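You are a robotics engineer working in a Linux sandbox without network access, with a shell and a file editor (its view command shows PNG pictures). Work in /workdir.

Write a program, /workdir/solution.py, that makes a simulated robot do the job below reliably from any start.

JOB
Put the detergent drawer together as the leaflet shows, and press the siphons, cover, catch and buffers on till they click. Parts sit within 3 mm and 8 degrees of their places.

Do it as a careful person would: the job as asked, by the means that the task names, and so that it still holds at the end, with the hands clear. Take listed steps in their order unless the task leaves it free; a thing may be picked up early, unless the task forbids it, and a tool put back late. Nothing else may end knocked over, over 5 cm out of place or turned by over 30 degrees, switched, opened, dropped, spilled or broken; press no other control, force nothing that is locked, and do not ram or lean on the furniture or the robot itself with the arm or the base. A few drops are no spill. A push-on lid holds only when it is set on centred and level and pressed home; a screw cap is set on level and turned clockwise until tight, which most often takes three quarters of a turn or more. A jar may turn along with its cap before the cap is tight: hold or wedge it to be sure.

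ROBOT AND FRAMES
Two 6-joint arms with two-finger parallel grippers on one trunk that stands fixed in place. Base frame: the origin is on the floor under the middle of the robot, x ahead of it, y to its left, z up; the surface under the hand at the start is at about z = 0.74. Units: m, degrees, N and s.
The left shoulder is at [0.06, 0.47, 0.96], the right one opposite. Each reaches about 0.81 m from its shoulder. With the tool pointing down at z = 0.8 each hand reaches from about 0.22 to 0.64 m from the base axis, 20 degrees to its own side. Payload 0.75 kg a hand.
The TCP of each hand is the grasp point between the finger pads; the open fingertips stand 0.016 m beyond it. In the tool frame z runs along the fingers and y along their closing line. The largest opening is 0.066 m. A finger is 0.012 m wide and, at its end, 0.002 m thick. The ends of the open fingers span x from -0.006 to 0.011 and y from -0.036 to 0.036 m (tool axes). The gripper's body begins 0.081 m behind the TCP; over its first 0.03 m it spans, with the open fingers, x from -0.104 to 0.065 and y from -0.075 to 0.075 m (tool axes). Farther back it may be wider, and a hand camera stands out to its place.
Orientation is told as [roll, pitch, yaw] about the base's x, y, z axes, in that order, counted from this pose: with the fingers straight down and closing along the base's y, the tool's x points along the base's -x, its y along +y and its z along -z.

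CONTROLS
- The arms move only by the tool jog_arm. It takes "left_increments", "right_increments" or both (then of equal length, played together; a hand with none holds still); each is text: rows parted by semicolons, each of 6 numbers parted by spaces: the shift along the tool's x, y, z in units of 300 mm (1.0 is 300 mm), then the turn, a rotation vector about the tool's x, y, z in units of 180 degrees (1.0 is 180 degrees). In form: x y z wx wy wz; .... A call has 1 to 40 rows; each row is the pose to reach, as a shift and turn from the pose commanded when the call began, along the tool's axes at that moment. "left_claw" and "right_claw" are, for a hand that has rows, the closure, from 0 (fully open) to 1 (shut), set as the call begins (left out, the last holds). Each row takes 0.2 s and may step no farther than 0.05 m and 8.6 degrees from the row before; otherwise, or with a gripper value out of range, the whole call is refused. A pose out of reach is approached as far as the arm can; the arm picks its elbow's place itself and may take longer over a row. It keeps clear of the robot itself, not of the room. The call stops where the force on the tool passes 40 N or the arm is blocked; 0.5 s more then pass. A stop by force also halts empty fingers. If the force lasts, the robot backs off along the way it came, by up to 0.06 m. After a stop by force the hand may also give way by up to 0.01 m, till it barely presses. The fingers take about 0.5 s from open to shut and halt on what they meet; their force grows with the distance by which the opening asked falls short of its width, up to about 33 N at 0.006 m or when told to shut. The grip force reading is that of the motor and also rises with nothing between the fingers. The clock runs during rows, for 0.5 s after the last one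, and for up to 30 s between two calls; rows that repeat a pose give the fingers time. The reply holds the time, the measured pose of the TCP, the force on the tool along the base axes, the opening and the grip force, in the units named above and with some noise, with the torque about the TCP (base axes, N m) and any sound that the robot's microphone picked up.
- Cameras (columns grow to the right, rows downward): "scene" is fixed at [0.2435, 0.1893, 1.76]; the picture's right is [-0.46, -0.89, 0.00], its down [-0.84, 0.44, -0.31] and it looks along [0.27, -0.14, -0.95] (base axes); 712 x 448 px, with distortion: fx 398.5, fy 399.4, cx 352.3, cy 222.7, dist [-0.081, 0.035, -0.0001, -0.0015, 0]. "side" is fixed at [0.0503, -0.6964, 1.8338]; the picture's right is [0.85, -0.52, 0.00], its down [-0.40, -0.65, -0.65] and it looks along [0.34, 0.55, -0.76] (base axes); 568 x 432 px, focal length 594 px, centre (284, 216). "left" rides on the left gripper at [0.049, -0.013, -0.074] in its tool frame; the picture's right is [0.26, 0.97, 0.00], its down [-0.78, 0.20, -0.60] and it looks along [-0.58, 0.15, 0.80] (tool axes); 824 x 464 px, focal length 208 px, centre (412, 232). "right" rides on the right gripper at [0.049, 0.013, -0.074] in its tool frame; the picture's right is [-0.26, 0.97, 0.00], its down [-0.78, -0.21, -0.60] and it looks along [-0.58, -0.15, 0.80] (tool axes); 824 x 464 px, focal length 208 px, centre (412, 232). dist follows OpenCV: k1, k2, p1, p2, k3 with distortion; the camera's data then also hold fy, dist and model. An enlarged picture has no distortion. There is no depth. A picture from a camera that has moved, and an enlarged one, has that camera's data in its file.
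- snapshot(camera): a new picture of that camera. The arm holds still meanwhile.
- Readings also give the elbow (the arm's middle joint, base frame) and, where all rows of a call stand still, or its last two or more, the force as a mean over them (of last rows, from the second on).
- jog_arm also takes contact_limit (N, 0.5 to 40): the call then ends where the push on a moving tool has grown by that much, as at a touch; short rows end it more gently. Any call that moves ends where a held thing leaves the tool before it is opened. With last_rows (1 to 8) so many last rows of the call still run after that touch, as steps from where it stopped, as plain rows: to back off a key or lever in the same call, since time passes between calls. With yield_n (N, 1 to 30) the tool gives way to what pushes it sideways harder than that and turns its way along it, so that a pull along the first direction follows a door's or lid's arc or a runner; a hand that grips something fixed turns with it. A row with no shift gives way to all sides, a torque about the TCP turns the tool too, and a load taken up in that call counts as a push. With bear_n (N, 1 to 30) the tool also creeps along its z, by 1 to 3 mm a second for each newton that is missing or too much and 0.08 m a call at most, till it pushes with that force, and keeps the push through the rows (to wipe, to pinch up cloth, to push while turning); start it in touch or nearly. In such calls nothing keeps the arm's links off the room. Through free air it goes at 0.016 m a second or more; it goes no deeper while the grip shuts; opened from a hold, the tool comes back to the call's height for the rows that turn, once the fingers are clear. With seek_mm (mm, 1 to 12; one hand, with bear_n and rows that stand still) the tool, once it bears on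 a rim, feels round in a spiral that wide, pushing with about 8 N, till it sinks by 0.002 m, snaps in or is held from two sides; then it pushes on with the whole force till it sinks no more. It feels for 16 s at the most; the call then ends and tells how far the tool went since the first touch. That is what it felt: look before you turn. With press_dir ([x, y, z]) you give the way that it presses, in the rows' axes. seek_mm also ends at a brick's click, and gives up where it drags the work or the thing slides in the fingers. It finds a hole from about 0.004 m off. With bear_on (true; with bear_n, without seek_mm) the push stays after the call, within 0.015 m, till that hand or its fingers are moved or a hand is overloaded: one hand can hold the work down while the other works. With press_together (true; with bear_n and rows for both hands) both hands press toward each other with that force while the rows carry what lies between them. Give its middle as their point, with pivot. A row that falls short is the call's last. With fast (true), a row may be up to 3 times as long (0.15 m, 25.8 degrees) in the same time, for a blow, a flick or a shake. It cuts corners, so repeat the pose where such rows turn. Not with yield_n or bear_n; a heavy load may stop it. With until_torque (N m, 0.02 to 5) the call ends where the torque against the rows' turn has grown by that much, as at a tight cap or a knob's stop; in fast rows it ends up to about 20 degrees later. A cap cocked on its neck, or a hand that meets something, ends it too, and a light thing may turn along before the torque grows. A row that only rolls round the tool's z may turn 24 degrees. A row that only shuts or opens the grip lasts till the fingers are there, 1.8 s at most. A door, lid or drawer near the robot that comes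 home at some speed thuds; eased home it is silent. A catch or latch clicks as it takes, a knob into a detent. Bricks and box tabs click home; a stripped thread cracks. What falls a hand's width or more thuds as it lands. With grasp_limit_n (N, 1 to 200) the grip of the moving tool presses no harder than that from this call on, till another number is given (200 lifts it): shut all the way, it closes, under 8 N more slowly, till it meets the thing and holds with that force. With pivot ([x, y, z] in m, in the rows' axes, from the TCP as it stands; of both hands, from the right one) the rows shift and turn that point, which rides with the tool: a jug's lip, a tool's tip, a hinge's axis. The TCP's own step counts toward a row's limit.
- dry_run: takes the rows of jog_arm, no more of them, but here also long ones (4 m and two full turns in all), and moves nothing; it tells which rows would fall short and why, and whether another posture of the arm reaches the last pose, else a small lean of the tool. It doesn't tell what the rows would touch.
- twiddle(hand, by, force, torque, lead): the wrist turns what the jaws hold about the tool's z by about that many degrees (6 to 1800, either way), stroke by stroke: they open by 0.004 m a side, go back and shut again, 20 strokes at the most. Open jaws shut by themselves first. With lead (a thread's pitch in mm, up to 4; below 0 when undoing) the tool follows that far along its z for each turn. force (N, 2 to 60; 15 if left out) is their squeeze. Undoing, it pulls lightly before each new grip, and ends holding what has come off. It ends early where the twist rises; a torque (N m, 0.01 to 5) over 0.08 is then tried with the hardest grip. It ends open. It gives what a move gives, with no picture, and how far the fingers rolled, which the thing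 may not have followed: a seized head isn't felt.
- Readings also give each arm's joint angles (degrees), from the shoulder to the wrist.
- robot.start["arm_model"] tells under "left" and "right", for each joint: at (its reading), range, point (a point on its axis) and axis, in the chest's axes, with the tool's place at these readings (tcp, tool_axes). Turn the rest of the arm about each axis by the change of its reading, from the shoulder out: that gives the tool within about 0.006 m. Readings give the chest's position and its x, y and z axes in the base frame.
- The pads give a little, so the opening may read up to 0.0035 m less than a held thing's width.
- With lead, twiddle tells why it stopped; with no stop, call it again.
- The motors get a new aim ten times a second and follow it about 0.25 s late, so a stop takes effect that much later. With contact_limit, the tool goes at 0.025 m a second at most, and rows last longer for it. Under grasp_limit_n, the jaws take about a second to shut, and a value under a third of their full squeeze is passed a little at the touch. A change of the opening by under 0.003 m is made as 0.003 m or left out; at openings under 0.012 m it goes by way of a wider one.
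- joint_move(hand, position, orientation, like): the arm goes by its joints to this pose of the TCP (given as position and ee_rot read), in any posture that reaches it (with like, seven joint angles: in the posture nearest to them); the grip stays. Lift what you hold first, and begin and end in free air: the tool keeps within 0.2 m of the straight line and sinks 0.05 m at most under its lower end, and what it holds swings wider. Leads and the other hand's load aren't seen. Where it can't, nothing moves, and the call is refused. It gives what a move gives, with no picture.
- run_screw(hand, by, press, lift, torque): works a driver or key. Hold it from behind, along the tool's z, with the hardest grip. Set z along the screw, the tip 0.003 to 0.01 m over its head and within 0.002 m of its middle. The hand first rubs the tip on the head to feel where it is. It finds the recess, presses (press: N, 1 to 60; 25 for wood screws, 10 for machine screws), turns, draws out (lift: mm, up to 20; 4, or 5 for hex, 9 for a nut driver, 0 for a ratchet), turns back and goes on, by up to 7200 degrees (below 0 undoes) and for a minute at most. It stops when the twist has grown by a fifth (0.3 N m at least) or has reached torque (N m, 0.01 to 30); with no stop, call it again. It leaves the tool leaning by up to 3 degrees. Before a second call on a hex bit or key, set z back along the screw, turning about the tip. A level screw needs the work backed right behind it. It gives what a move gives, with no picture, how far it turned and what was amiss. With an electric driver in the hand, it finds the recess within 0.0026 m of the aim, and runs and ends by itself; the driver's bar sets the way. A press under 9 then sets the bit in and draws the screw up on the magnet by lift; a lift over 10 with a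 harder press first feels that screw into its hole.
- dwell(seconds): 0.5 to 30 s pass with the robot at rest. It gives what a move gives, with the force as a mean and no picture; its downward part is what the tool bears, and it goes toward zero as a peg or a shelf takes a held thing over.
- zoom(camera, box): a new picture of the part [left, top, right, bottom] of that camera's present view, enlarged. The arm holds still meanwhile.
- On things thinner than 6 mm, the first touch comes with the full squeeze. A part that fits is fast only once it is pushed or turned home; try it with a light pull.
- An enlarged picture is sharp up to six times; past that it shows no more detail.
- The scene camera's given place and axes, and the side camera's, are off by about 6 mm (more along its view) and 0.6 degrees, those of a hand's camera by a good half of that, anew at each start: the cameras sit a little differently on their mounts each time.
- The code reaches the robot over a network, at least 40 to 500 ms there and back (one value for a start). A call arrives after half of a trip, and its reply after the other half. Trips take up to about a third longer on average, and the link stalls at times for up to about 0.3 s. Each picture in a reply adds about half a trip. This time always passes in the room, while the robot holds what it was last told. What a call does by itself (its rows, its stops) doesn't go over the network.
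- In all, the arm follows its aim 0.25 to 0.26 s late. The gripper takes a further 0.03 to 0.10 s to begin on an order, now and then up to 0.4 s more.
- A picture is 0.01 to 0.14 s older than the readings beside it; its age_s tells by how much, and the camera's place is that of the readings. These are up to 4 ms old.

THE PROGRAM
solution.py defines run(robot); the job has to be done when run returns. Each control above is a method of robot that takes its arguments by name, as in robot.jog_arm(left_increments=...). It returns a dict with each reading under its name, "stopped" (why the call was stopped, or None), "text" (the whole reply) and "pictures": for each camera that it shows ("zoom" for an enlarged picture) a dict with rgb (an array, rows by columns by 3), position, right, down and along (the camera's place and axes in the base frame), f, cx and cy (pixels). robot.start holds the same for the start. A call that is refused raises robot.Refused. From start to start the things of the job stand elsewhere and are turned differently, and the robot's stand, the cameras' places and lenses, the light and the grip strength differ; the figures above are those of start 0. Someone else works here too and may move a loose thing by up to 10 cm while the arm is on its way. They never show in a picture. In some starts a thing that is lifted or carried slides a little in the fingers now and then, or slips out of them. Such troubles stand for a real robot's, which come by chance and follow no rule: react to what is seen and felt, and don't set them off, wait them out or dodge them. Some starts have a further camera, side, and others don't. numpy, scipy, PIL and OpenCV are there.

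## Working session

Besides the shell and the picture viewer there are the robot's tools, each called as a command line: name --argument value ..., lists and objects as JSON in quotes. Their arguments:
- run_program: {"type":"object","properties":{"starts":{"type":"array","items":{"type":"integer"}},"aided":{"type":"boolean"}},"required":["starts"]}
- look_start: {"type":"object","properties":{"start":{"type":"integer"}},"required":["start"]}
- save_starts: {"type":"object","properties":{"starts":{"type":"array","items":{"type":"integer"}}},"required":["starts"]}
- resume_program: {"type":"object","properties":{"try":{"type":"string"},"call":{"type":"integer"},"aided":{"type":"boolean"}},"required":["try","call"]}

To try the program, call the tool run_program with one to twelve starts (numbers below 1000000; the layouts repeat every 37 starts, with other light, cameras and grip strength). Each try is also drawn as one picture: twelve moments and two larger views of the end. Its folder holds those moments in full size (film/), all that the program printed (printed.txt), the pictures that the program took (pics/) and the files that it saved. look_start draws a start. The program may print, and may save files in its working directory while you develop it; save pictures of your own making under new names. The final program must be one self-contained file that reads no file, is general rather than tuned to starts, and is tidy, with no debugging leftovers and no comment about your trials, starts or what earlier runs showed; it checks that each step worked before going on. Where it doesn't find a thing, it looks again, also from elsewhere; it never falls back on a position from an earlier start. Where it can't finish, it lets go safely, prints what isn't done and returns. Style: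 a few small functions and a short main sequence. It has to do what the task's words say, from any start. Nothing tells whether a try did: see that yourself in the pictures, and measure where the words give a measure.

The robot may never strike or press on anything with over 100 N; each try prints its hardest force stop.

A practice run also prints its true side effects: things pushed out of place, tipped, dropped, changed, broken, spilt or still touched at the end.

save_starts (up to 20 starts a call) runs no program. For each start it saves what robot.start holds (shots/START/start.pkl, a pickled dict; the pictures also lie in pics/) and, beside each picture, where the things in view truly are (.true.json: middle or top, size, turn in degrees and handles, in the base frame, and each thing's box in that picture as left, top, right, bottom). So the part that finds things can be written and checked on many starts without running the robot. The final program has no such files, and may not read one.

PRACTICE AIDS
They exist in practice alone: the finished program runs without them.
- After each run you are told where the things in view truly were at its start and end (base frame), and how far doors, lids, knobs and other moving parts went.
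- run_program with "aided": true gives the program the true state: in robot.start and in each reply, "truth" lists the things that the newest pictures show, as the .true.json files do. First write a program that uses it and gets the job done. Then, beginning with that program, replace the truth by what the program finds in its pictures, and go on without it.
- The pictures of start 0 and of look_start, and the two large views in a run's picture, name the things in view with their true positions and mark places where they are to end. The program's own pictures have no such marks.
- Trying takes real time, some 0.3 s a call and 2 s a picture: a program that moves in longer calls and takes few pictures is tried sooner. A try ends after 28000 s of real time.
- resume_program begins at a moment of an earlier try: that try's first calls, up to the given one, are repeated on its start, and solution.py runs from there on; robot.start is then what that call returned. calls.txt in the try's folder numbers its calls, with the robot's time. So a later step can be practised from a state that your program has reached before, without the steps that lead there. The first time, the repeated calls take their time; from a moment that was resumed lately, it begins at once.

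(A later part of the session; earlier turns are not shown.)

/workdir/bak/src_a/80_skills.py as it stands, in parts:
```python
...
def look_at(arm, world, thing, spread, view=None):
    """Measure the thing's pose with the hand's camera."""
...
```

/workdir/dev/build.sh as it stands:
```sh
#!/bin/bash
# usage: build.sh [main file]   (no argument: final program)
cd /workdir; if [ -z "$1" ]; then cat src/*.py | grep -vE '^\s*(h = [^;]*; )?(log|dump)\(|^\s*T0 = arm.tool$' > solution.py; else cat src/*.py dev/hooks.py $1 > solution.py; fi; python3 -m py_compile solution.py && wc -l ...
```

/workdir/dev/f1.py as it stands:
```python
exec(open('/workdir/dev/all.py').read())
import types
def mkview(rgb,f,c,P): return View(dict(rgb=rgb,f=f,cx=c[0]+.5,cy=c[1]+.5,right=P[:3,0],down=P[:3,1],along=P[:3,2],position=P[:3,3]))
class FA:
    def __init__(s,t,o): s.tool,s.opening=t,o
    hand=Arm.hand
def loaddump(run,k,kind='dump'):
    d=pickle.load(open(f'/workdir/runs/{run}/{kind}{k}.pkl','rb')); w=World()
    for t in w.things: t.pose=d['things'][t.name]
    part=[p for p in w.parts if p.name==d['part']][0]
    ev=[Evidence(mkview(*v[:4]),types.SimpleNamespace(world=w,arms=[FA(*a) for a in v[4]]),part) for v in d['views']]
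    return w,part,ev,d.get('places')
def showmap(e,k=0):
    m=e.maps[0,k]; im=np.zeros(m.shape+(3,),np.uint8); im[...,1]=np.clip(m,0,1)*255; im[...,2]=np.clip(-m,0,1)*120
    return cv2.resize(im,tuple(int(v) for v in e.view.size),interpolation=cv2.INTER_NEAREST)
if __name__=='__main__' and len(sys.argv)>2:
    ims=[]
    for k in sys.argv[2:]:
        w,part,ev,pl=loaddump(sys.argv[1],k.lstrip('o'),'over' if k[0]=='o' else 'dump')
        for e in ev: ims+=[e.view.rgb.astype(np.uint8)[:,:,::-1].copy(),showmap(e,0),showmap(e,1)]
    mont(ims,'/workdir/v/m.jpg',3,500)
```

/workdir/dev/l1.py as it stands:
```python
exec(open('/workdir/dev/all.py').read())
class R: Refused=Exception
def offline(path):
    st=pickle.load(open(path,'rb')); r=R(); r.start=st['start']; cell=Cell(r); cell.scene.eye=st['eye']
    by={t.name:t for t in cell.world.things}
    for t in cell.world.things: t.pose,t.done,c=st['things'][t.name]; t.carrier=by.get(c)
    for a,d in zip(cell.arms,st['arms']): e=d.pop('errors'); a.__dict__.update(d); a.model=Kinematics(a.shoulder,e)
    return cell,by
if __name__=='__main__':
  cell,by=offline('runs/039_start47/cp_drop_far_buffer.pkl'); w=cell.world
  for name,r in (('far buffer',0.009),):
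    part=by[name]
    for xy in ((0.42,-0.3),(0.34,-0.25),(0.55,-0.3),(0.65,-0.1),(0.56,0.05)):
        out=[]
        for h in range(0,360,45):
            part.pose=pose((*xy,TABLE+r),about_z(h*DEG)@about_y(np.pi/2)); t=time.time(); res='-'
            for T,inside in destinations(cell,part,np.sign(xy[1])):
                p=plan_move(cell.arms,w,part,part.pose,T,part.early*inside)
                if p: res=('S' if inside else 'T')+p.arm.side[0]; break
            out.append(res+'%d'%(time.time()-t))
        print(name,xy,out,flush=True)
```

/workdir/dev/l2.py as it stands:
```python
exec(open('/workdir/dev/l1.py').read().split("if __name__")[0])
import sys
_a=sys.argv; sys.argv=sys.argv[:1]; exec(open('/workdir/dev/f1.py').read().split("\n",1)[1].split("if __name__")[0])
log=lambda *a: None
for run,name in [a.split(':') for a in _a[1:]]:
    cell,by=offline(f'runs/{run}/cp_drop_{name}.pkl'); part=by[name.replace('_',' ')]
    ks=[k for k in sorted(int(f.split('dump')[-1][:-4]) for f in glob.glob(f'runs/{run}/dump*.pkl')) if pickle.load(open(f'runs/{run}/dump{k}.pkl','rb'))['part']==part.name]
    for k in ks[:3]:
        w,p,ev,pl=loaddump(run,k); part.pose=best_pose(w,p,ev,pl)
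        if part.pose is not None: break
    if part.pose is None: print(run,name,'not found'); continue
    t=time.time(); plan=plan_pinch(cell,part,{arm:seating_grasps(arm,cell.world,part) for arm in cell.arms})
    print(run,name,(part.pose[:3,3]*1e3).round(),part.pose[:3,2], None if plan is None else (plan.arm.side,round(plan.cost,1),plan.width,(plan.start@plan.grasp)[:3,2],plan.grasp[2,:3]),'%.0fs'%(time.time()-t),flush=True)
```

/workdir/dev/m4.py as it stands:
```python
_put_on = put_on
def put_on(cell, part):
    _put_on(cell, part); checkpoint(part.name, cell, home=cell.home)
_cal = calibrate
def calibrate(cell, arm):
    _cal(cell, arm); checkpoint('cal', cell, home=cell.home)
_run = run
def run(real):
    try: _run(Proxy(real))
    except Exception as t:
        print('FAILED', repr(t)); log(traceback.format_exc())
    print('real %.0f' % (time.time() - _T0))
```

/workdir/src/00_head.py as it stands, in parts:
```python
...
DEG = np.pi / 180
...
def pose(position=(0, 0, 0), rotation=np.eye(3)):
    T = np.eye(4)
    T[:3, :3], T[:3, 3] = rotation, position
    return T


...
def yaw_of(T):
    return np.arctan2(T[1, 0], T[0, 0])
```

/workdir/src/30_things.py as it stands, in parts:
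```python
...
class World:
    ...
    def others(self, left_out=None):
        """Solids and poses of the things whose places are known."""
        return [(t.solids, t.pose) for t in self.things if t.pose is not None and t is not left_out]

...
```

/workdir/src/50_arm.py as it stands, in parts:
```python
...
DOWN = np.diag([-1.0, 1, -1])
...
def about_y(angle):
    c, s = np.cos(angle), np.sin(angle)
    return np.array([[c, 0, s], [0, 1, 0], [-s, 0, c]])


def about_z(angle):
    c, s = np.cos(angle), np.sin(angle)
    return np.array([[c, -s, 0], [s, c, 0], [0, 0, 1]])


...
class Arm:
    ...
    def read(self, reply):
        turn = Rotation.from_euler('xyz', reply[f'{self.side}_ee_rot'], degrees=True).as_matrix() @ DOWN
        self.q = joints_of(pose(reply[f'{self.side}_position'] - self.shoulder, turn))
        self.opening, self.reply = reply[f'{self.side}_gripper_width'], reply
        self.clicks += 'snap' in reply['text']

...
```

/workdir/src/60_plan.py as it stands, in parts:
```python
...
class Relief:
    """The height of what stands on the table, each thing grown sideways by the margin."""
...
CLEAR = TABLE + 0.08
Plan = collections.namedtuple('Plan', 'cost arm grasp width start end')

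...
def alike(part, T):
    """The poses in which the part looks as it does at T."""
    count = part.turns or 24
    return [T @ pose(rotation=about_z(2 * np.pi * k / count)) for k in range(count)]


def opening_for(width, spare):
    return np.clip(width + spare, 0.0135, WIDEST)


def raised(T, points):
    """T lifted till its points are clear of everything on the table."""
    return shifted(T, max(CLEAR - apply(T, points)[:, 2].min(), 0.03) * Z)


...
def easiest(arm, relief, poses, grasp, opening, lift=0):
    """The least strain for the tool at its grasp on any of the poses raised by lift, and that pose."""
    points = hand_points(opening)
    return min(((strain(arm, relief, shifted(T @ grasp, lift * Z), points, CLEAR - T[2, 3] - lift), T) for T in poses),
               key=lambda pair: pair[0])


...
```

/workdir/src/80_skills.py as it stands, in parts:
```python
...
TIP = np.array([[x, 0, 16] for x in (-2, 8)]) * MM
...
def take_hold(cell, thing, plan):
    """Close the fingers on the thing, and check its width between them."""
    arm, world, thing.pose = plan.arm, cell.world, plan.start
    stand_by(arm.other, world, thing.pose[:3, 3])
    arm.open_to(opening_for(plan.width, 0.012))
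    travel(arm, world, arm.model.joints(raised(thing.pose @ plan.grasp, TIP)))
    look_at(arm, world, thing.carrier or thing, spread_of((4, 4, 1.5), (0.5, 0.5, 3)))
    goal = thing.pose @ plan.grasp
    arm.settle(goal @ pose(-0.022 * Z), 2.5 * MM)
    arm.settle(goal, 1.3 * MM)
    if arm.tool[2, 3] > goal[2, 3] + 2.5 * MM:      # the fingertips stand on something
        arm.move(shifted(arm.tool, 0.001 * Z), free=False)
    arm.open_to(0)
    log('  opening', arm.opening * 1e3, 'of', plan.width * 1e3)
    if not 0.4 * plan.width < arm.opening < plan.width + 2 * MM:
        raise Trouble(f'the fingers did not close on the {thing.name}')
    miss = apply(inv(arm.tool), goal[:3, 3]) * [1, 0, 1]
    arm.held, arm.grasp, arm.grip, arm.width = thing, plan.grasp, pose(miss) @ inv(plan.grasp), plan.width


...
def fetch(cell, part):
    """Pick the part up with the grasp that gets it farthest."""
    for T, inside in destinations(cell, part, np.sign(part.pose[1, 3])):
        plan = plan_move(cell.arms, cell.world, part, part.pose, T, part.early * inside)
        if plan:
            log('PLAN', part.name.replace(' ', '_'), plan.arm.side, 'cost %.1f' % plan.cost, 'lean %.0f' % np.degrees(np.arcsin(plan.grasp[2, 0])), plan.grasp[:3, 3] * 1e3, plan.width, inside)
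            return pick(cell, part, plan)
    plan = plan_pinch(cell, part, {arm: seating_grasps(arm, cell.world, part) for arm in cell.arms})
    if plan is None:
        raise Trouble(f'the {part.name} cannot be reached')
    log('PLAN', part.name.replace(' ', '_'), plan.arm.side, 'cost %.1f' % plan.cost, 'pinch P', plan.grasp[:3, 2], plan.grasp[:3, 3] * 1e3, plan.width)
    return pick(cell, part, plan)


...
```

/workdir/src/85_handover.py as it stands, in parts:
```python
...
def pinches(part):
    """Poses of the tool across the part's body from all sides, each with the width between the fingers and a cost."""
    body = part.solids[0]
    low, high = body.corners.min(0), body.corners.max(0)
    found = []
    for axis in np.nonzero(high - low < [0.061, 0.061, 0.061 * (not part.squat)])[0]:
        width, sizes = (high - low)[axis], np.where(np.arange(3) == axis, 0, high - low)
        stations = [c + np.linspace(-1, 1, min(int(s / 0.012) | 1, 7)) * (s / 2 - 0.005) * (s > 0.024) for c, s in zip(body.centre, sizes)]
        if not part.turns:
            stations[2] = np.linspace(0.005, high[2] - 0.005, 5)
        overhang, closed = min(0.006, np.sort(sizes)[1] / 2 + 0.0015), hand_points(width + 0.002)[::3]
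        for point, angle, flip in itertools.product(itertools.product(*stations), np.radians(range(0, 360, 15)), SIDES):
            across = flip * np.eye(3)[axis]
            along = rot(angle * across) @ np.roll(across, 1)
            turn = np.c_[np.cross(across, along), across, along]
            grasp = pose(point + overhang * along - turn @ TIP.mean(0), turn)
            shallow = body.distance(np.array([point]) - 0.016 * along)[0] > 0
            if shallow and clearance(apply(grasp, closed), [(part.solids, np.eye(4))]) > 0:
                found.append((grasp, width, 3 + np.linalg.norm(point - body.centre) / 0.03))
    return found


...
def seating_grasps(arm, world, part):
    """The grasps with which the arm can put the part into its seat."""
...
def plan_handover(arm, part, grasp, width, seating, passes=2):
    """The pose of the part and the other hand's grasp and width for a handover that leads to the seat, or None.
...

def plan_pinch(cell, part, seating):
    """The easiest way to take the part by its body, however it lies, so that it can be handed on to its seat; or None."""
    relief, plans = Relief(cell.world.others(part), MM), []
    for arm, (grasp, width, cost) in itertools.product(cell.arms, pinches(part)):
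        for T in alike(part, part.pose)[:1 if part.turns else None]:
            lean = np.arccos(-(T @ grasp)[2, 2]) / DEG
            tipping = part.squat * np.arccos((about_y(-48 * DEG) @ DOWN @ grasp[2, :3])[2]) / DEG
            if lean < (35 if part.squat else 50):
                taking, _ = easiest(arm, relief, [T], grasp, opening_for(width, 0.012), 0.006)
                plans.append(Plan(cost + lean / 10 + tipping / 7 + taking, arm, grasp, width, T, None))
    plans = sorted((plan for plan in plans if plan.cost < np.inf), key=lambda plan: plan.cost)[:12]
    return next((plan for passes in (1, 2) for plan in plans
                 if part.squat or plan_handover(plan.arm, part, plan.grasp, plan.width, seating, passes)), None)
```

View /workdir/v/m.jpg

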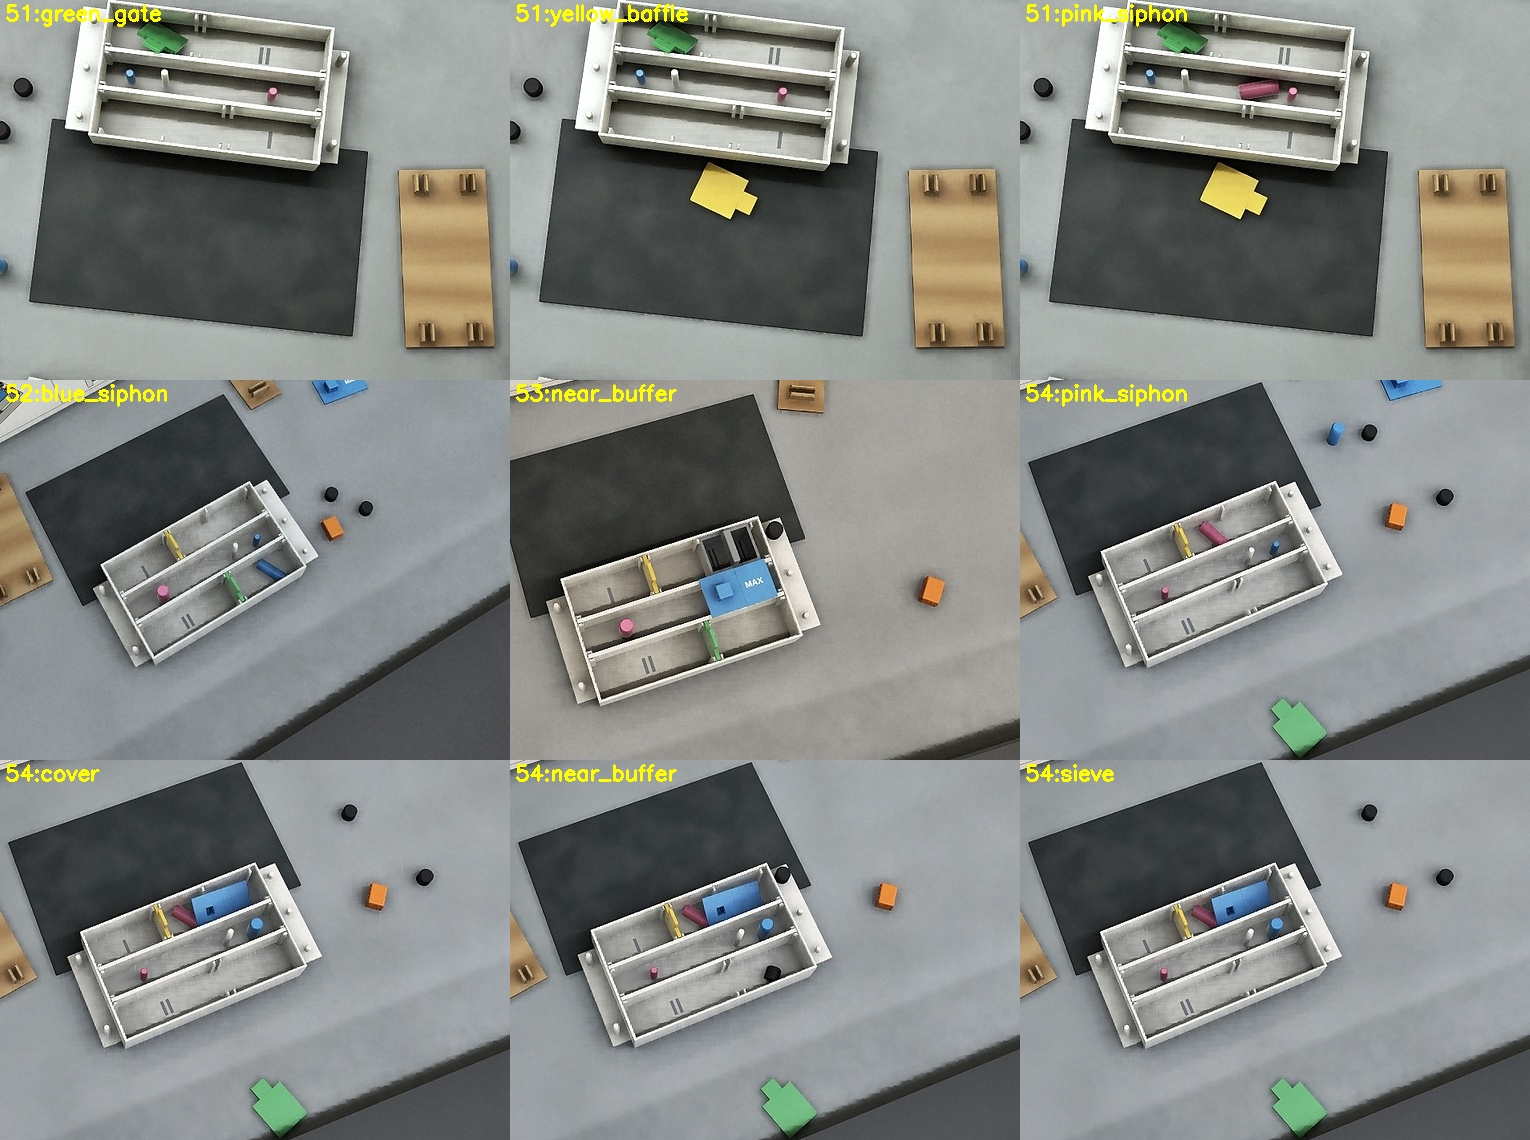

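```bash
cd /workdir; python3 - <<'E'
def sub(f,a,b):
    s=open('src/'+f).read(); assert a in s,(f,a); open('src/'+f,'w').write(s.replace(a,b))
s=open('src/85_handover.py').read()
a=s.index('def plan_pinch')
s=s[:a]+'''def pinch_plans(arm, part, relief, askew):
    """The ways in which the arm can pinch the part as it lies, with the tool rolled so many degrees askew to it."""
    twist = pose(TIP.mean(0), about_z(askew * DEG)) @ pose(-TIP.mean(0))
    for (grasp, width, cost), T in itertools.product(pinches(part), alike(part, part.pose)[:1 if part.turns else None]):
        lean = np.arccos(-(T @ grasp)[2, 2]) / DEG
        if lean < (35 if part.squat else 50):
            taking, _ = easiest(arm, relief, [T], grasp @ twist, opening_for(width, 0.012), 0.006)
            tipping = part.squat * np.arccos((about_y(-48 * DEG) @ DOWN @ grasp[2, :3])[2]) / DEG
            if taking < np.inf:
                yield Plan(cost + lean / 10 + tipping / 7 + taking, arm, grasp, width, T, None, twist)


def plan_pinch(cell, part):
    """The easiest way to take the part by its body, however it lies, so that it can be brought upright; or None.

    In a tight spot the fingers may come askew; they turn the part as they shut.
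    """
    relief, seating = Relief(cell.world.others(part), 0), {arm: seating_grasps(arm, cell.world, part) for arm in cell.arms}
    for askew in (0, 10, -10, 20, -20, 30, -30):
        plans = sorted((plan for arm in cell.arms for plan in pinch_plans(arm, part, relief, askew)), key=lambda plan: plan.cost)
        for passes, plan in itertools.product((1, 2), plans[:12]):
            if part.squat or plan_handover(plan.arm, part, plan.grasp, plan.width, seating, passes):
                return plan
    return None
'''
s=s.replace("(s / 2 - 0.005) * (s > 0.024)","(s / 2 - 0.004) * (s > 0.024)")
open('src/85_handover.py','w').write(s)
sub('60_plan.py',"'cost arm grasp width start end')","'cost arm grasp width start end twist', defaults=[np.eye(4)])")
sub('80_skills.py',"plan_pinch(cell, part, {arm: seating_grasps(arm, cell.world, part) for arm in cell.arms})","plan_pinch(cell, part)")
sub('80_skills.py',"raised(thing.pose @ plan.grasp, TIP)))\n    look_at(arm, world, thing.carrier","raised(thing.pose @ plan.grasp @ plan.twist, TIP)))\n    look_at(arm, world, thing.carrier")
sub('80_skills.py',"goal = thing.pose @ plan.grasp\n","goal = thing.pose @ plan.grasp @ plan.twist\n")
s=open('dev/l2.py').read().replace("plan_pinch(cell,part,{arm:seating_grasps(arm,cell.world,part) for arm in cell.arms})","plan_pinch(cell,part)").replace("plan.grasp[2,:3])","plan.grasp[2,:3],round(yaw_of(plan.twist)/DEG))")
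open('dev/l2.py','w').write(s)
E
(timeout 570 python3 dev/l2.py 043_start51:green_gate 043_start51:yellow_baffle 043_start51:pink_siphon 043_start52:blue_siphon  > /tmp/a.txt 2>&1 &
timeout 570 python3 dev/l2.py 043_start54:pink_siphon 043_start54:cover 043_start54:near_buffer 043_start52:near_buffer > /tmp/b.txt 2>&1; wait); cat /tmp/a.txt /tmp/b.txt | sed 's/np.float64//g; s/array//g'
```

```text
043_start51 green_gate [ 348. -129.  744.] [ 0.51 -0.23  0.83] ('right', (4.7), (0.044), ([ 0.17, -0.08, -0.98]), ([-0.71, -0.  , -0.71]), -20) 3s
043_start51 yellow_baffle [502. -92. 745.] [0.33 0.94 0.01] ('right', (5.8), (0.046), ([ 0.24, -0.07, -0.97]), ([0., 1., 0.]), 0) 4s
043_start51 pink_siphon [409. -70. 753.] [-0.29  0.96  0.04] None 11s
043_start52 blue_siphon [389. -44. 753.] [-0.89 -0.45 -0.01] ('left', (4.4), (0.016), ([ 0.09, -0.17, -0.98]), ([ 1., -0., -0.]), 30) 10s
043_start54 pink_siphon [484.   2. 755.] [-0.91 -0.41 -0.01] None 12s
043_start54 cover [463. -43. 765.] [ 0.73  0.17 -0.66] None 1s
043_start54 near_buffer [362. -49. 753.] [ 0.72 -0.69  0.09] None 5s
043_start52 near_buffer [ 346. -130.  756.] [ 0.   -0.01 -1.  ] ('right', (21.6), (0.018000000000000002), ([-0.24,  0.43, -0.87]), ([-0.5 , -0.  ,  0.87]), 0) 3s
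```

```bash
cd /workdir; cp -r src bak/src_d; rm -f runs/03[0-2]*/f[0-9]*.jpg runs/04[0-2]*/f[0-9]*.jpg; df -h /workdir | tail -1; dev/build.sh dev/m4.py; cat dev/sum.sh
```

```text
/dev/vda        252G  8.4G   73G  11% /
2075 solution.py
#!/bin/bash
# sum.sh RUNS...: one line per part
for r in "$@"; do echo -n "== $r"; /workdir/dev/ev.sh $r "PLAN|tap|final|TROUBLE|STOPPED|TEXT|Error|push| inspect [a-z ]* s0" 130 | awk '/PLAN/{printf " | %s %s%s:", substr($3,1,1) substr($3,index($3,"_")+1,3),substr($4,1,1),$8; next} /tap/{printf "t"; next} / inspect /{for(i=3;i<=NF;i++)if($i~/^s0/)printf " I%s%s,%s",substr($i,3),$(NF-1),$NF; next} /final/{printf " %s/%s",$(NF-1),$NF; next} /push/{if($4==1)printf " @%s",$3; next} /heard: snap/{next} {sub(/\[. File.*/,""); printf " <<%s>>",$0}'; echo; done
```

run_program --starts '[75]'

```text
start 75: the program ran to its end; ended at 915 s after 638 calls; force stops 0; side effects: none; picture: runs/044_start75/film.png
truly, at the start (base frame, m): long divider middle [0.529, 0.188, 0.768], turned 3.0 degrees; long divider middle [0.532, 0.14, 0.768], turned 3.0 degrees; liquid gate middle [0.675, -0.268, 0.776], turned -110.0 degrees; prewash baffle middle [0.72, -0.285, 0.776], turned -110.0 degrees; powder sieve middle [0.75, -0.383, 0.771], turned -96.0 degrees; drawer front middle [0.652, 0.301, 0.77], turned -97.0 degrees; blue siphon middle [0.526, -0.273, 0.76], turned -96.0 degrees; pink siphon middle [0.532, -0.314, 0.76], turned -59.0 degrees; softener cover middle [0.571, -0.405, 0.749], turned -76.0 degrees; rubber buffer middle [0.399, -0.246, 0.748], turned -63.0 degrees; rubber buffer middle [0.389, -0.316, 0.748], turned -121.0 degrees; release catch middle [0.478, -0.402, 0.749], turned -88.0 degrees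; detergent drawer middle [0.55, -0.082, 0.773], turned -90.0 degrees; divider holder middle [0.531, 0.166, 0.748], turned -87.0 degrees
truly, at the end (base frame, m): long divider middle [0.564, -0.078, 0.77], turned 90.0 degrees; long divider middle [0.519, -0.078, 0.77], turned -90.0 degrees; liquid gate middle [0.497, -0.098, 0.778], turned 1.0 degrees; prewash baffle middle [0.586, -0.057, 0.778], turned 1.0 degrees; powder sieve middle [0.587, -0.15, 0.778], turned -90.0 degrees; drawer front middle [0.54, 0.055, 0.778], turned -89.0 degrees; blue siphon middle [0.542, -0.162, 0.768], turned -68.0 degrees; pink siphon middle [0.541, -0.016, 0.768], turned -30.0 degrees; softener cover middle [0.542, -0.144, 0.802], turned -90.0 degrees; rubber buffer middle [0.493, -0.206, 0.787], turned 1.0 degrees; rubber buffer middle [0.593, -0.205, 0.787], turned -49.0 degrees; release catch middle [0.543, -0.206, 0.788], turned -89.0 degrees
Trouble: the fingers did not close on the near buffer.
The drawer is put together.
real 1180
```

run_program --starts '[76,77,78,79,80,81,82,83,84,86]'

```text
start 76: the program ran to its end; ended at 1174 s after 596 calls; force stops 0; side effects: none; picture: runs/045_start76/film.png
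truly, at the start (base frame, m): long divider middle [0.555, 0.275, 0.768], turned 1.0 degrees; long divider middle [0.556, 0.227, 0.768], turned 1.0 degrees; liquid gate middle [0.653, -0.196, 0.776], turned -89.0 degrees; prewash baffle middle [0.701, -0.195, 0.776], turned -89.0 degrees; powder sieve middle [0.646, -0.324, 0.771], turned -78.0 degrees; drawer front middle [0.467, 0.345, 0.77], turned -97.0 degrees; blue siphon middle [0.595, -0.212, 0.76], turned -127.0 degrees; pink siphon middle [0.525, -0.192, 0.76], turned -112.0 degrees; softener cover middle [0.542, -0.328, 0.749], turned -96.0 degrees; rubber buffer middle [0.414, -0.118, 0.748], turned -58.0 degrees; rubber buffer middle [0.448, -0.182, 0.748], turned -110.0 degrees; release catch middle [0.412, -0.226, 0.749], turned -76.0 degrees; detergent drawer middle [0.55, 0.018, 0.773], turned -90.0 degrees; divider holder middle [0.555, 0.253, 0.748], turned -89.0 degrees; gate holder middle [0.677, -0.195, 0.748], turned -89.0 degrees
truly, at the end (base frame, m): long divider middle [0.522, 0.017, 0.77], turned -91.0 degrees; long divider middle [0.567, 0.016, 0.77], turned 89.0 degrees; liquid gate middle [0.5, -0.002, 0.778], turned 0.0 degrees; prewash baffle middle [0.589, 0.036, 0.778], turned 0.0 degrees; powder sieve middle [0.587, -0.057, 0.778], turned -91.0 degrees; drawer front middle [0.546, 0.15, 0.778], turned -91.0 degrees; blue siphon middle [0.544, -0.068, 0.768], turned -109.0 degrees; pink siphon middle [0.546, 0.078, 0.768], turned -67.0 degrees; softener cover middle [0.544, -0.05, 0.802], turned -91.0 degrees; rubber buffer middle [0.593, -0.112, 0.787], turned -20.0 degrees; rubber buffer middle [0.493, -0.111, 0.787], turned -57.0 degrees; release catch middle [0.543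, -0.112, 0.788], turned -90.0 degrees
The drawer is put together.
real 1609

start 77: the program ran to its end; ended at 1000 s after 567 calls; force stops 0; side effects: none; picture: runs/045_start77/film.png
truly, at the start (base frame, m): long divider middle [0.541, 0.298, 0.768], turned -8.0 degrees; long divider middle [0.535, 0.251, 0.768], turned -8.0 degrees; liquid gate middle [0.641, -0.191, 0.776], turned -94.0 degrees; prewash baffle middle [0.689, -0.195, 0.776], turned -94.0 degrees; powder sieve middle [0.641, -0.336, 0.771], turned -112.0 degrees; drawer front middle [0.612, 0.414, 0.77], turned -81.0 degrees; blue siphon middle [0.556, -0.182, 0.76], turned -110.0 degrees; pink siphon middle [0.593, -0.233, 0.76], turned -76.0 degrees; softener cover middle [0.557, -0.312, 0.749], turned -84.0 degrees; rubber buffer middle [0.462, -0.192, 0.748], turned -105.0 degrees; rubber buffer middle [0.458, -0.273, 0.748], turned -128.0 degrees; release catch middle [0.484, -0.319, 0.749], turned -68.0 degrees; detergent drawer middle [0.55, 0.018, 0.773], turned -90.0 degrees; divider holder middle [0.538, 0.277, 0.748], turned -98.0 degrees; gate holder middle [0.665, -0.193, 0.748], turned -94.0 degrees
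truly, at the end (base frame, m): long divider middle [0.519, 0.013, 0.77], turned -91.0 degrees; long divider middle [0.564, 0.011, 0.77], turned 89.0 degrees; liquid gate middle [0.497, -0.007, 0.778], turned 0.0 degrees; prewash baffle middle [0.587, 0.031, 0.778], turned -1.0 degrees; powder sieve middle [0.584, -0.062, 0.778], turned -91.0 degrees; drawer front middle [0.545, 0.145, 0.778], turned -92.0 degrees; blue siphon middle [0.54, -0.072, 0.768], turned -94.0 degrees; pink siphon middle [0.543, 0.074, 0.768], turned -62.0 degrees; softener cover middle [0.54, -0.054, 0.802], turned -92.0 degrees; rubber buffer middle [0.589, -0.117, 0.787], turned -50.0 degrees; rubber buffer middle [0.489, -0.115, 0.787], turned -67.0 degrees; release catch middle [0.539, -0.116, 0.788], turned -92.0 degrees
The drawer is put together.
real 1417

start 78: the program ran to its end; ended at 1059 s after 607 calls; force stops 0; side effects: none; picture: runs/045_start78/film.png
truly, at the start (base frame, m): long divider middle [0.507, 0.186, 0.768], turned 12.0 degrees; long divider middle [0.517, 0.139, 0.768], turned 12.0 degrees; liquid gate middle [0.683, -0.29, 0.776], turned -57.0 degrees; prewash baffle middle [0.723, -0.264, 0.776], turned -57.0 degrees; powder sieve middle [0.685, -0.393, 0.771], turned -55.0 degrees; drawer front middle [0.466, 0.298, 0.77], turned -68.0 degrees; blue siphon middle [0.558, -0.293, 0.76], turned -81.0 degrees; pink siphon middle [0.446, -0.36, 0.76], turned -113.0 degrees; softener cover middle [0.605, -0.353, 0.749], turned -89.0 degrees; rubber buffer middle [0.386, -0.262, 0.748], turned -120.0 degrees; rubber buffer middle [0.532, -0.338, 0.748], turned -112.0 degrees; release catch middle [0.43, -0.407, 0.749], turned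 -101.0 degrees; divider holder middle [0.512, 0.165, 0.748], turned -78.0 degrees; detergent drawer middle [0.55, -0.082, 0.773], turned -90.0 degrees; gate holder middle [0.703, -0.277, 0.748], turned -57.0 degrees
truly, at the end (base frame, m): long divider middle [0.523, -0.08, 0.77], turned -91.0 degrees; long divider middle [0.568, -0.081, 0.77], turned 89.0 degrees; liquid gate middle [0.501, -0.1, 0.778], turned -1.0 degrees; prewash baffle middle [0.591, -0.061, 0.778], turned 0.0 degrees; powder sieve middle [0.589, -0.153, 0.778], turned -91.0 degrees; drawer front middle [0.547, 0.053, 0.778], turned -91.0 degrees; blue siphon middle [0.544, -0.164, 0.768], turned -62.0 degrees; pink siphon middle [0.546, -0.018, 0.768], turned -79.0 degrees; softener cover middle [0.545, -0.146, 0.802], turned -91.0 degrees; rubber buffer middle [0.594, -0.209, 0.787], turned -79.0 degrees; rubber buffer middle [0.494, -0.208, 0.787], turned -39.0 degrees; release catch middle [0.544, -0.208, 0.788], turned -90.0 degrees
The drawer is put together.
real 1474

start 79: the program ran to its end; ended at 832 s after 588 calls; force stops 0; side effects: none; picture: runs/045_start79/film.png
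truly, at the start (base frame, m): long divider middle [0.578, 0.282, 0.768], turned -6.0 degrees; long divider middle [0.573, 0.234, 0.768], turned -6.0 degrees; liquid gate middle [0.648, -0.202, 0.776], turned -92.0 degrees; prewash baffle middle [0.695, -0.203, 0.776], turned -92.0 degrees; powder sieve middle [0.64, -0.307, 0.771], turned -98.0 degrees; drawer front middle [0.593, 0.406, 0.77], turned -73.0 degrees; blue siphon middle [0.595, -0.211, 0.76], turned -70.0 degrees; pink siphon middle [0.598, -0.173, 0.76], turned -87.0 degrees; softener cover middle [0.545, -0.325, 0.749], turned -103.0 degrees; rubber buffer middle [0.546, -0.18, 0.748], turned -125.0 degrees; rubber buffer middle [0.465, -0.266, 0.748], turned -62.0 degrees; release catch middle [0.356, -0.167, 0.749], turned -105.0 degrees; detergent drawer middle [0.55, 0.018, 0.773], turned -90.0 degrees; divider holder middle [0.575, 0.261, 0.748], turned -96.0 degrees; gate holder middle [0.672, -0.203, 0.748], turned -92.0 degrees
truly, at the end (base frame, m): long divider middle [0.521, 0.017, 0.77], turned -91.0 degrees; long divider middle [0.565, 0.015, 0.77], turned 89.0 degrees; liquid gate middle [0.499, -0.003, 0.778], turned -1.0 degrees; prewash baffle middle [0.588, 0.035, 0.778], turned -1.0 degrees; powder sieve middle [0.587, -0.057, 0.778], turned -91.0 degrees; drawer front middle [0.545, 0.149, 0.778], turned -91.0 degrees; blue siphon middle [0.542, -0.068, 0.768], turned -55.0 degrees; pink siphon middle [0.545, 0.078, 0.768], turned -82.0 degrees; softener cover middle [0.542, -0.05, 0.802], turned -92.0 degrees; rubber buffer middle [0.491, -0.111, 0.787], turned -75.0 degrees; rubber buffer middle [0.591, -0.113, 0.787], turned -11.0 degrees; release catch middle [0.541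, -0.112, 0.788], turned -90.0 degrees
The drawer is put together.
real 1222

start 80: the program ran to its end; ended at 1134 s after 621 calls; force stops 0; side effects: none; picture: runs/045_start80/film.png
truly, at the start (base frame, m): long divider middle [0.53, 0.194, 0.768], turned 14.0 degrees; long divider middle [0.542, 0.147, 0.768], turned 14.0 degrees; liquid gate middle [0.676, -0.31, 0.776], turned -97.0 degrees; prewash baffle middle [0.724, -0.316, 0.776], turned -97.0 degrees; powder sieve middle [0.717, -0.405, 0.771], turned -85.0 degrees; drawer front middle [0.608, 0.311, 0.77], turned -103.0 degrees; blue siphon middle [0.424, -0.265, 0.76], turned -71.0 degrees; pink siphon middle [0.561, -0.368, 0.76], turned -89.0 degrees; softener cover middle [0.629, -0.414, 0.749], turned -73.0 degrees; rubber buffer middle [0.574, -0.312, 0.748], turned -60.0 degrees; rubber buffer middle [0.508, -0.323, 0.748], turned -76.0 degrees; release catch middle [0.458, -0.396, 0.749], turned -76.0 degrees; detergent drawer middle [0.55, -0.082, 0.773], turned -90.0 degrees; divider holder middle [0.536, 0.173, 0.748], turned -76.0 degrees; gate holder middle [0.7, -0.313, 0.748], turned -97.0 degrees
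truly, at the end (base frame, m): long divider middle [0.523, -0.08, 0.77], turned -90.0 degrees; long divider middle [0.568, -0.08, 0.77], turned 90.0 degrees; liquid gate middle [0.501, -0.1, 0.778], turned -1.0 degrees; prewash baffle middle [0.59, -0.06, 0.778], turned 1.0 degrees; powder sieve middle [0.59, -0.152, 0.778], turned -90.0 degrees; drawer front middle [0.546, 0.053, 0.778], turned -90.0 degrees; blue siphon middle [0.545, -0.163, 0.768], turned -62.0 degrees; pink siphon middle [0.546, -0.017, 0.768], turned -85.0 degrees; softener cover middle [0.545, -0.145, 0.802], turned -91.0 degrees; rubber buffer middle [0.595, -0.208, 0.787], turned 11.0 degrees; rubber buffer middle [0.495, -0.207, 0.787], turned -13.0 degrees; release catch middle [0.545, -0.207, 0.788], turned 89.0 degrees
The drawer is put together.
real 1574

start 81: the program ran to its end; ended at 1052 s after 701 calls; force stops 0; side effects: none; picture: runs/045_start81/film.png
truly, at the start (base frame, m): long divider middle [0.47, 0.194, 0.768], turned -3.0 degrees; long divider middle [0.467, 0.146, 0.768], turned -3.0 degrees; liquid gate middle [0.62, -0.292, 0.776], turned -81.0 degrees; prewash baffle middle [0.667, -0.284, 0.776], turned -81.0 degrees; powder sieve middle [0.628, -0.381, 0.771], turned -100.0 degrees; drawer front middle [0.577, 0.302, 0.77], turned -85.0 degrees; blue siphon middle [0.692, -0.186, 0.76], turned -61.0 degrees; pink siphon middle [0.522, -0.346, 0.76], turned -91.0 degrees; softener cover middle [0.543, -0.412, 0.749], turned -103.0 degrees; rubber buffer middle [0.484, -0.277, 0.748], turned -82.0 degrees; rubber buffer middle [0.416, -0.286, 0.748], turned -54.0 degrees; release catch middle [0.372, -0.257, 0.749], turned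 -80.0 degrees; divider holder middle [0.468, 0.172, 0.748], turned -93.0 degrees; detergent drawer middle [0.55, -0.082, 0.773], turned -90.0 degrees; gate holder middle [0.644, -0.288, 0.748], turned -81.0 degrees
truly, at the end (base frame, m): long divider middle [0.523, -0.079, 0.77], turned -91.0 degrees; long divider middle [0.568, -0.079, 0.77], turned 89.0 degrees; liquid gate middle [0.501, -0.099, 0.778], turned -1.0 degrees; prewash baffle middle [0.591, -0.059, 0.778], turned -1.0 degrees; powder sieve middle [0.59, -0.152, 0.778], turned -91.0 degrees; drawer front middle [0.547, 0.054, 0.778], turned -91.0 degrees; blue siphon middle [0.545, -0.163, 0.768], turned -84.0 degrees; pink siphon middle [0.546, -0.017, 0.768], turned -46.0 degrees; softener cover middle [0.545, -0.145, 0.802], turned -90.0 degrees; rubber buffer middle [0.594, -0.207, 0.787], turned -14.0 degrees; rubber buffer middle [0.494, -0.206, 0.787], turned 14.0 degrees; release catch middle [0.544, -0.207, 0.788], turned -90.0 degrees
Trouble: the left arm does not reach.
Trouble: the left arm does not reach.
Trouble: the left arm does not reach.
The drawer is put together.
real 1546

start 82: the program ran to its end; ended at 851 s after 573 calls; force stops 0; side effects: none; picture: runs/045_start82/film.png
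truly, at the start (base frame, m): long divider middle [0.574, 0.302, 0.768], turned 2.0 degrees; long divider middle [0.576, 0.254, 0.768], turned 2.0 degrees; liquid gate middle [0.621, -0.22, 0.776], turned -90.0 degrees; prewash baffle middle [0.669, -0.22, 0.776], turned -90.0 degrees; powder sieve middle [0.627, -0.329, 0.771], turned -102.0 degrees; drawer front middle [0.638, 0.41, 0.77], turned -115.0 degrees; blue siphon middle [0.531, -0.172, 0.76], turned -93.0 degrees; pink siphon middle [0.544, -0.261, 0.76], turned -65.0 degrees; softener cover middle [0.545, -0.342, 0.749], turned -90.0 degrees; rubber buffer middle [0.377, -0.166, 0.748], turned -75.0 degrees; rubber buffer middle [0.417, -0.223, 0.748], turned -92.0 degrees; release catch middle [0.393, -0.304, 0.749], turned -70.0 degrees; detergent drawer middle [0.55, 0.018, 0.773], turned -90.0 degrees; gate holder middle [0.645, -0.22, 0.748], turned -90.0 degrees; divider holder middle [0.575, 0.281, 0.748], turned -88.0 degrees
truly, at the end (base frame, m): long divider middle [0.519, 0.012, 0.77], turned -91.0 degrees; long divider middle [0.564, 0.011, 0.77], turned 89.0 degrees; liquid gate middle [0.497, -0.008, 0.778], turned -1.0 degrees; prewash baffle middle [0.586, 0.03, 0.778], turned -1.0 degrees; powder sieve middle [0.584, -0.062, 0.778], turned -91.0 degrees; drawer front middle [0.544, 0.144, 0.778], turned -91.0 degrees; blue siphon middle [0.54, -0.073, 0.768], turned -86.0 degrees; pink siphon middle [0.543, 0.073, 0.768], turned -40.0 degrees; softener cover middle [0.54, -0.055, 0.802], turned -91.0 degrees; rubber buffer middle [0.489, -0.116, 0.787], turned -44.0 degrees; rubber buffer middle [0.589, -0.117, 0.787], turned -45.0 degrees; release catch middle [0.539, -0.117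, 0.788], turned -89.0 degrees
The drawer is put together.
real 1233

start 83: the program ran to its end; ended at 1127 s after 595 calls; force stops 0; side effects: none; picture: runs/045_start83/film.png
truly, at the start (base frame, m): long divider middle [0.549, 0.289, 0.768], turned -3.0 degrees; long divider middle [0.547, 0.241, 0.768], turned -3.0 degrees; liquid gate middle [0.646, -0.214, 0.776], turned -88.0 degrees; prewash baffle middle [0.694, -0.212, 0.776], turned -88.0 degrees; powder sieve middle [0.754, -0.299, 0.771], turned -76.0 degrees; drawer front middle [0.503, 0.413, 0.77], turned -54.0 degrees; blue siphon middle [0.532, -0.175, 0.76], turned -103.0 degrees; pink siphon middle [0.436, -0.172, 0.76], turned -117.0 degrees; softener cover middle [0.655, -0.332, 0.749], turned -69.0 degrees; rubber buffer middle [0.566, -0.228, 0.748], turned -76.0 degrees; rubber buffer middle [0.398, -0.163, 0.748], turned -101.0 degrees; release catch middle [0.464, -0.331, 0.749], turned -53.0 degrees; detergent drawer middle [0.55, 0.018, 0.773], turned -90.0 degrees; divider holder middle [0.548, 0.268, 0.748], turned -93.0 degrees
truly, at the end (base frame, m): long divider middle [0.517, 0.013, 0.77], turned -92.0 degrees; long divider middle [0.562, 0.012, 0.77], turned 88.0 degrees; liquid gate middle [0.494, -0.006, 0.778], turned -3.0 degrees; prewash baffle middle [0.584, 0.031, 0.778], turned -2.0 degrees; powder sieve middle [0.582, -0.061, 0.778], turned -92.0 degrees; drawer front middle [0.544, 0.146, 0.778], turned -92.0 degrees; blue siphon middle [0.536, -0.071, 0.768], turned -120.0 degrees; pink siphon middle [0.542, 0.075, 0.768], turned 33.0 degrees; softener cover middle [0.537, -0.053, 0.802], turned -93.0 degrees; rubber buffer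 middle [0.585, -0.117, 0.787], turned -10.0 degrees; rubber buffer middle [0.485, -0.113, 0.787], turned -69.0 degrees; release catch middle [0.535, -0.115, 0.788], turned 89.0 degrees
Trouble: the fingers did not close on the near buffer.
The drawer is put together.
real 1514

start 84: the program ran to its end; ended at 1007 s after 653 calls; force stops 0; side effects: none; picture: runs/045_start84/film.png
truly, at the start (base frame, m): long divider middle [0.552, 0.18, 0.768], turned -1.0 degrees; long divider middle [0.551, 0.132, 0.768], turned -1.0 degrees; liquid gate middle [0.677, -0.305, 0.776], turned -107.0 degrees; prewash baffle middle [0.723, -0.319, 0.776], turned -107.0 degrees; powder sieve middle [0.695, -0.413, 0.771], turned -104.0 degrees; drawer front middle [0.637, 0.258, 0.77], turned -106.0 degrees; blue siphon middle [0.596, -0.308, 0.76], turned -113.0 degrees; pink siphon middle [0.556, -0.305, 0.76], turned -102.0 degrees; softener cover middle [0.621, -0.434, 0.749], turned -82.0 degrees; rubber buffer middle [0.393, -0.213, 0.748], turned -86.0 degrees; rubber buffer middle [0.414, -0.289, 0.748], turned -65.0 degrees; release catch middle [0.38, -0.346, 0.749], turned -114.0 degrees; detergent drawer middle [0.55, -0.082, 0.773], turned -90.0 degrees; gate holder middle [0.7, -0.312, 0.748], turned -107.0 degrees; divider holder middle [0.552, 0.158, 0.748], turned -91.0 degrees
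truly, at the end (base frame, m): long divider middle [0.522, -0.079, 0.77], turned -90.0 degrees; long divider middle [0.567, -0.08, 0.77], turned 90.0 degrees; liquid gate middle [0.5, -0.099, 0.778], turned 0.0 degrees; prewash baffle middle [0.59, -0.06, 0.778], turned 0.0 degrees; powder sieve middle [0.589, -0.153, 0.778], turned -90.0 degrees; drawer front middle [0.547, 0.053, 0.778], turned -90.0 degrees; blue siphon middle [0.545, -0.163, 0.768], turned -91.0 degrees; pink siphon middle [0.546, -0.017, 0.768], turned -73.0 degrees; softener cover middle [0.544, -0.145, 0.802], turned -91.0 degrees; rubber buffer middle [0.594, -0.208, 0.787], turned -104.0 degrees; rubber buffer middle [0.494, -0.207, 0.787], turned -12.0 degrees; release catch middle [0.544, -0.207, 0.788], turned -91.0 degrees
Trouble: the fingers did not close on the far buffer.
The drawer is put together.
real 1431

start 86: the program ran to its end; ended at 1057 s after 584 calls; force stops 0; side effects: none; picture: runs/045_start86/film.png
truly, at the start (base frame, m): long divider middle [0.45, 0.3, 0.768], turned 2.0 degrees; long divider middle [0.452, 0.252, 0.768], turned 2.0 degrees; liquid gate middle [0.636, -0.21, 0.776], turned -100.0 degrees; prewash baffle middle [0.683, -0.218, 0.776], turned -100.0 degrees; powder sieve middle [0.695, -0.308, 0.771], turned -114.0 degrees; drawer front middle [0.467, 0.404, 0.77], turned -64.0 degrees; blue siphon middle [0.557, -0.186, 0.76], turned -76.0 degrees; pink siphon middle [0.569, -0.251, 0.76], turned -83.0 degrees; softener cover middle [0.587, -0.331, 0.749], turned -110.0 degrees; rubber buffer middle [0.416, -0.049, 0.748], turned -60.0 degrees; rubber buffer middle [0.38, -0.185, 0.748], turned -118.0 degrees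; release catch middle [0.495, -0.34, 0.749], turned -67.0 degrees; divider holder middle [0.451, 0.279, 0.748], turned -88.0 degrees; detergent drawer middle [0.55, 0.018, 0.773], turned -90.0 degrees; gate holder middle [0.66, -0.214, 0.748], turned -100.0 degrees
truly, at the end (base frame, m): long divider middle [0.519, 0.013, 0.77], turned -93.0 degrees; long divider middle [0.563, 0.01, 0.77], turned 87.0 degrees; liquid gate middle [0.496, -0.007, 0.778], turned -3.0 degrees; prewash baffle middle [0.587, 0.03, 0.778], turned -2.0 degrees; powder sieve middle [0.582, -0.064, 0.778], turned -92.0 degrees; drawer front middle [0.548, 0.145, 0.778], turned -93.0 degrees; blue siphon middle [0.538, -0.072, 0.768], turned -62.0 degrees; pink siphon middle [0.544, 0.074, 0.768], turned -72.0 degrees; softener cover middle [0.538, -0.054, 0.802], turned -92.0 degrees; rubber buffer middle [0.586, -0.118, 0.787], turned -25.0 degrees; rubber buffer middle [0.486, -0.114, 0.787], turned -68.0 degrees; release catch middle [0.536, -0.116, 0.788], turned 88.0 degrees
The drawer is put together.
real 1438
```

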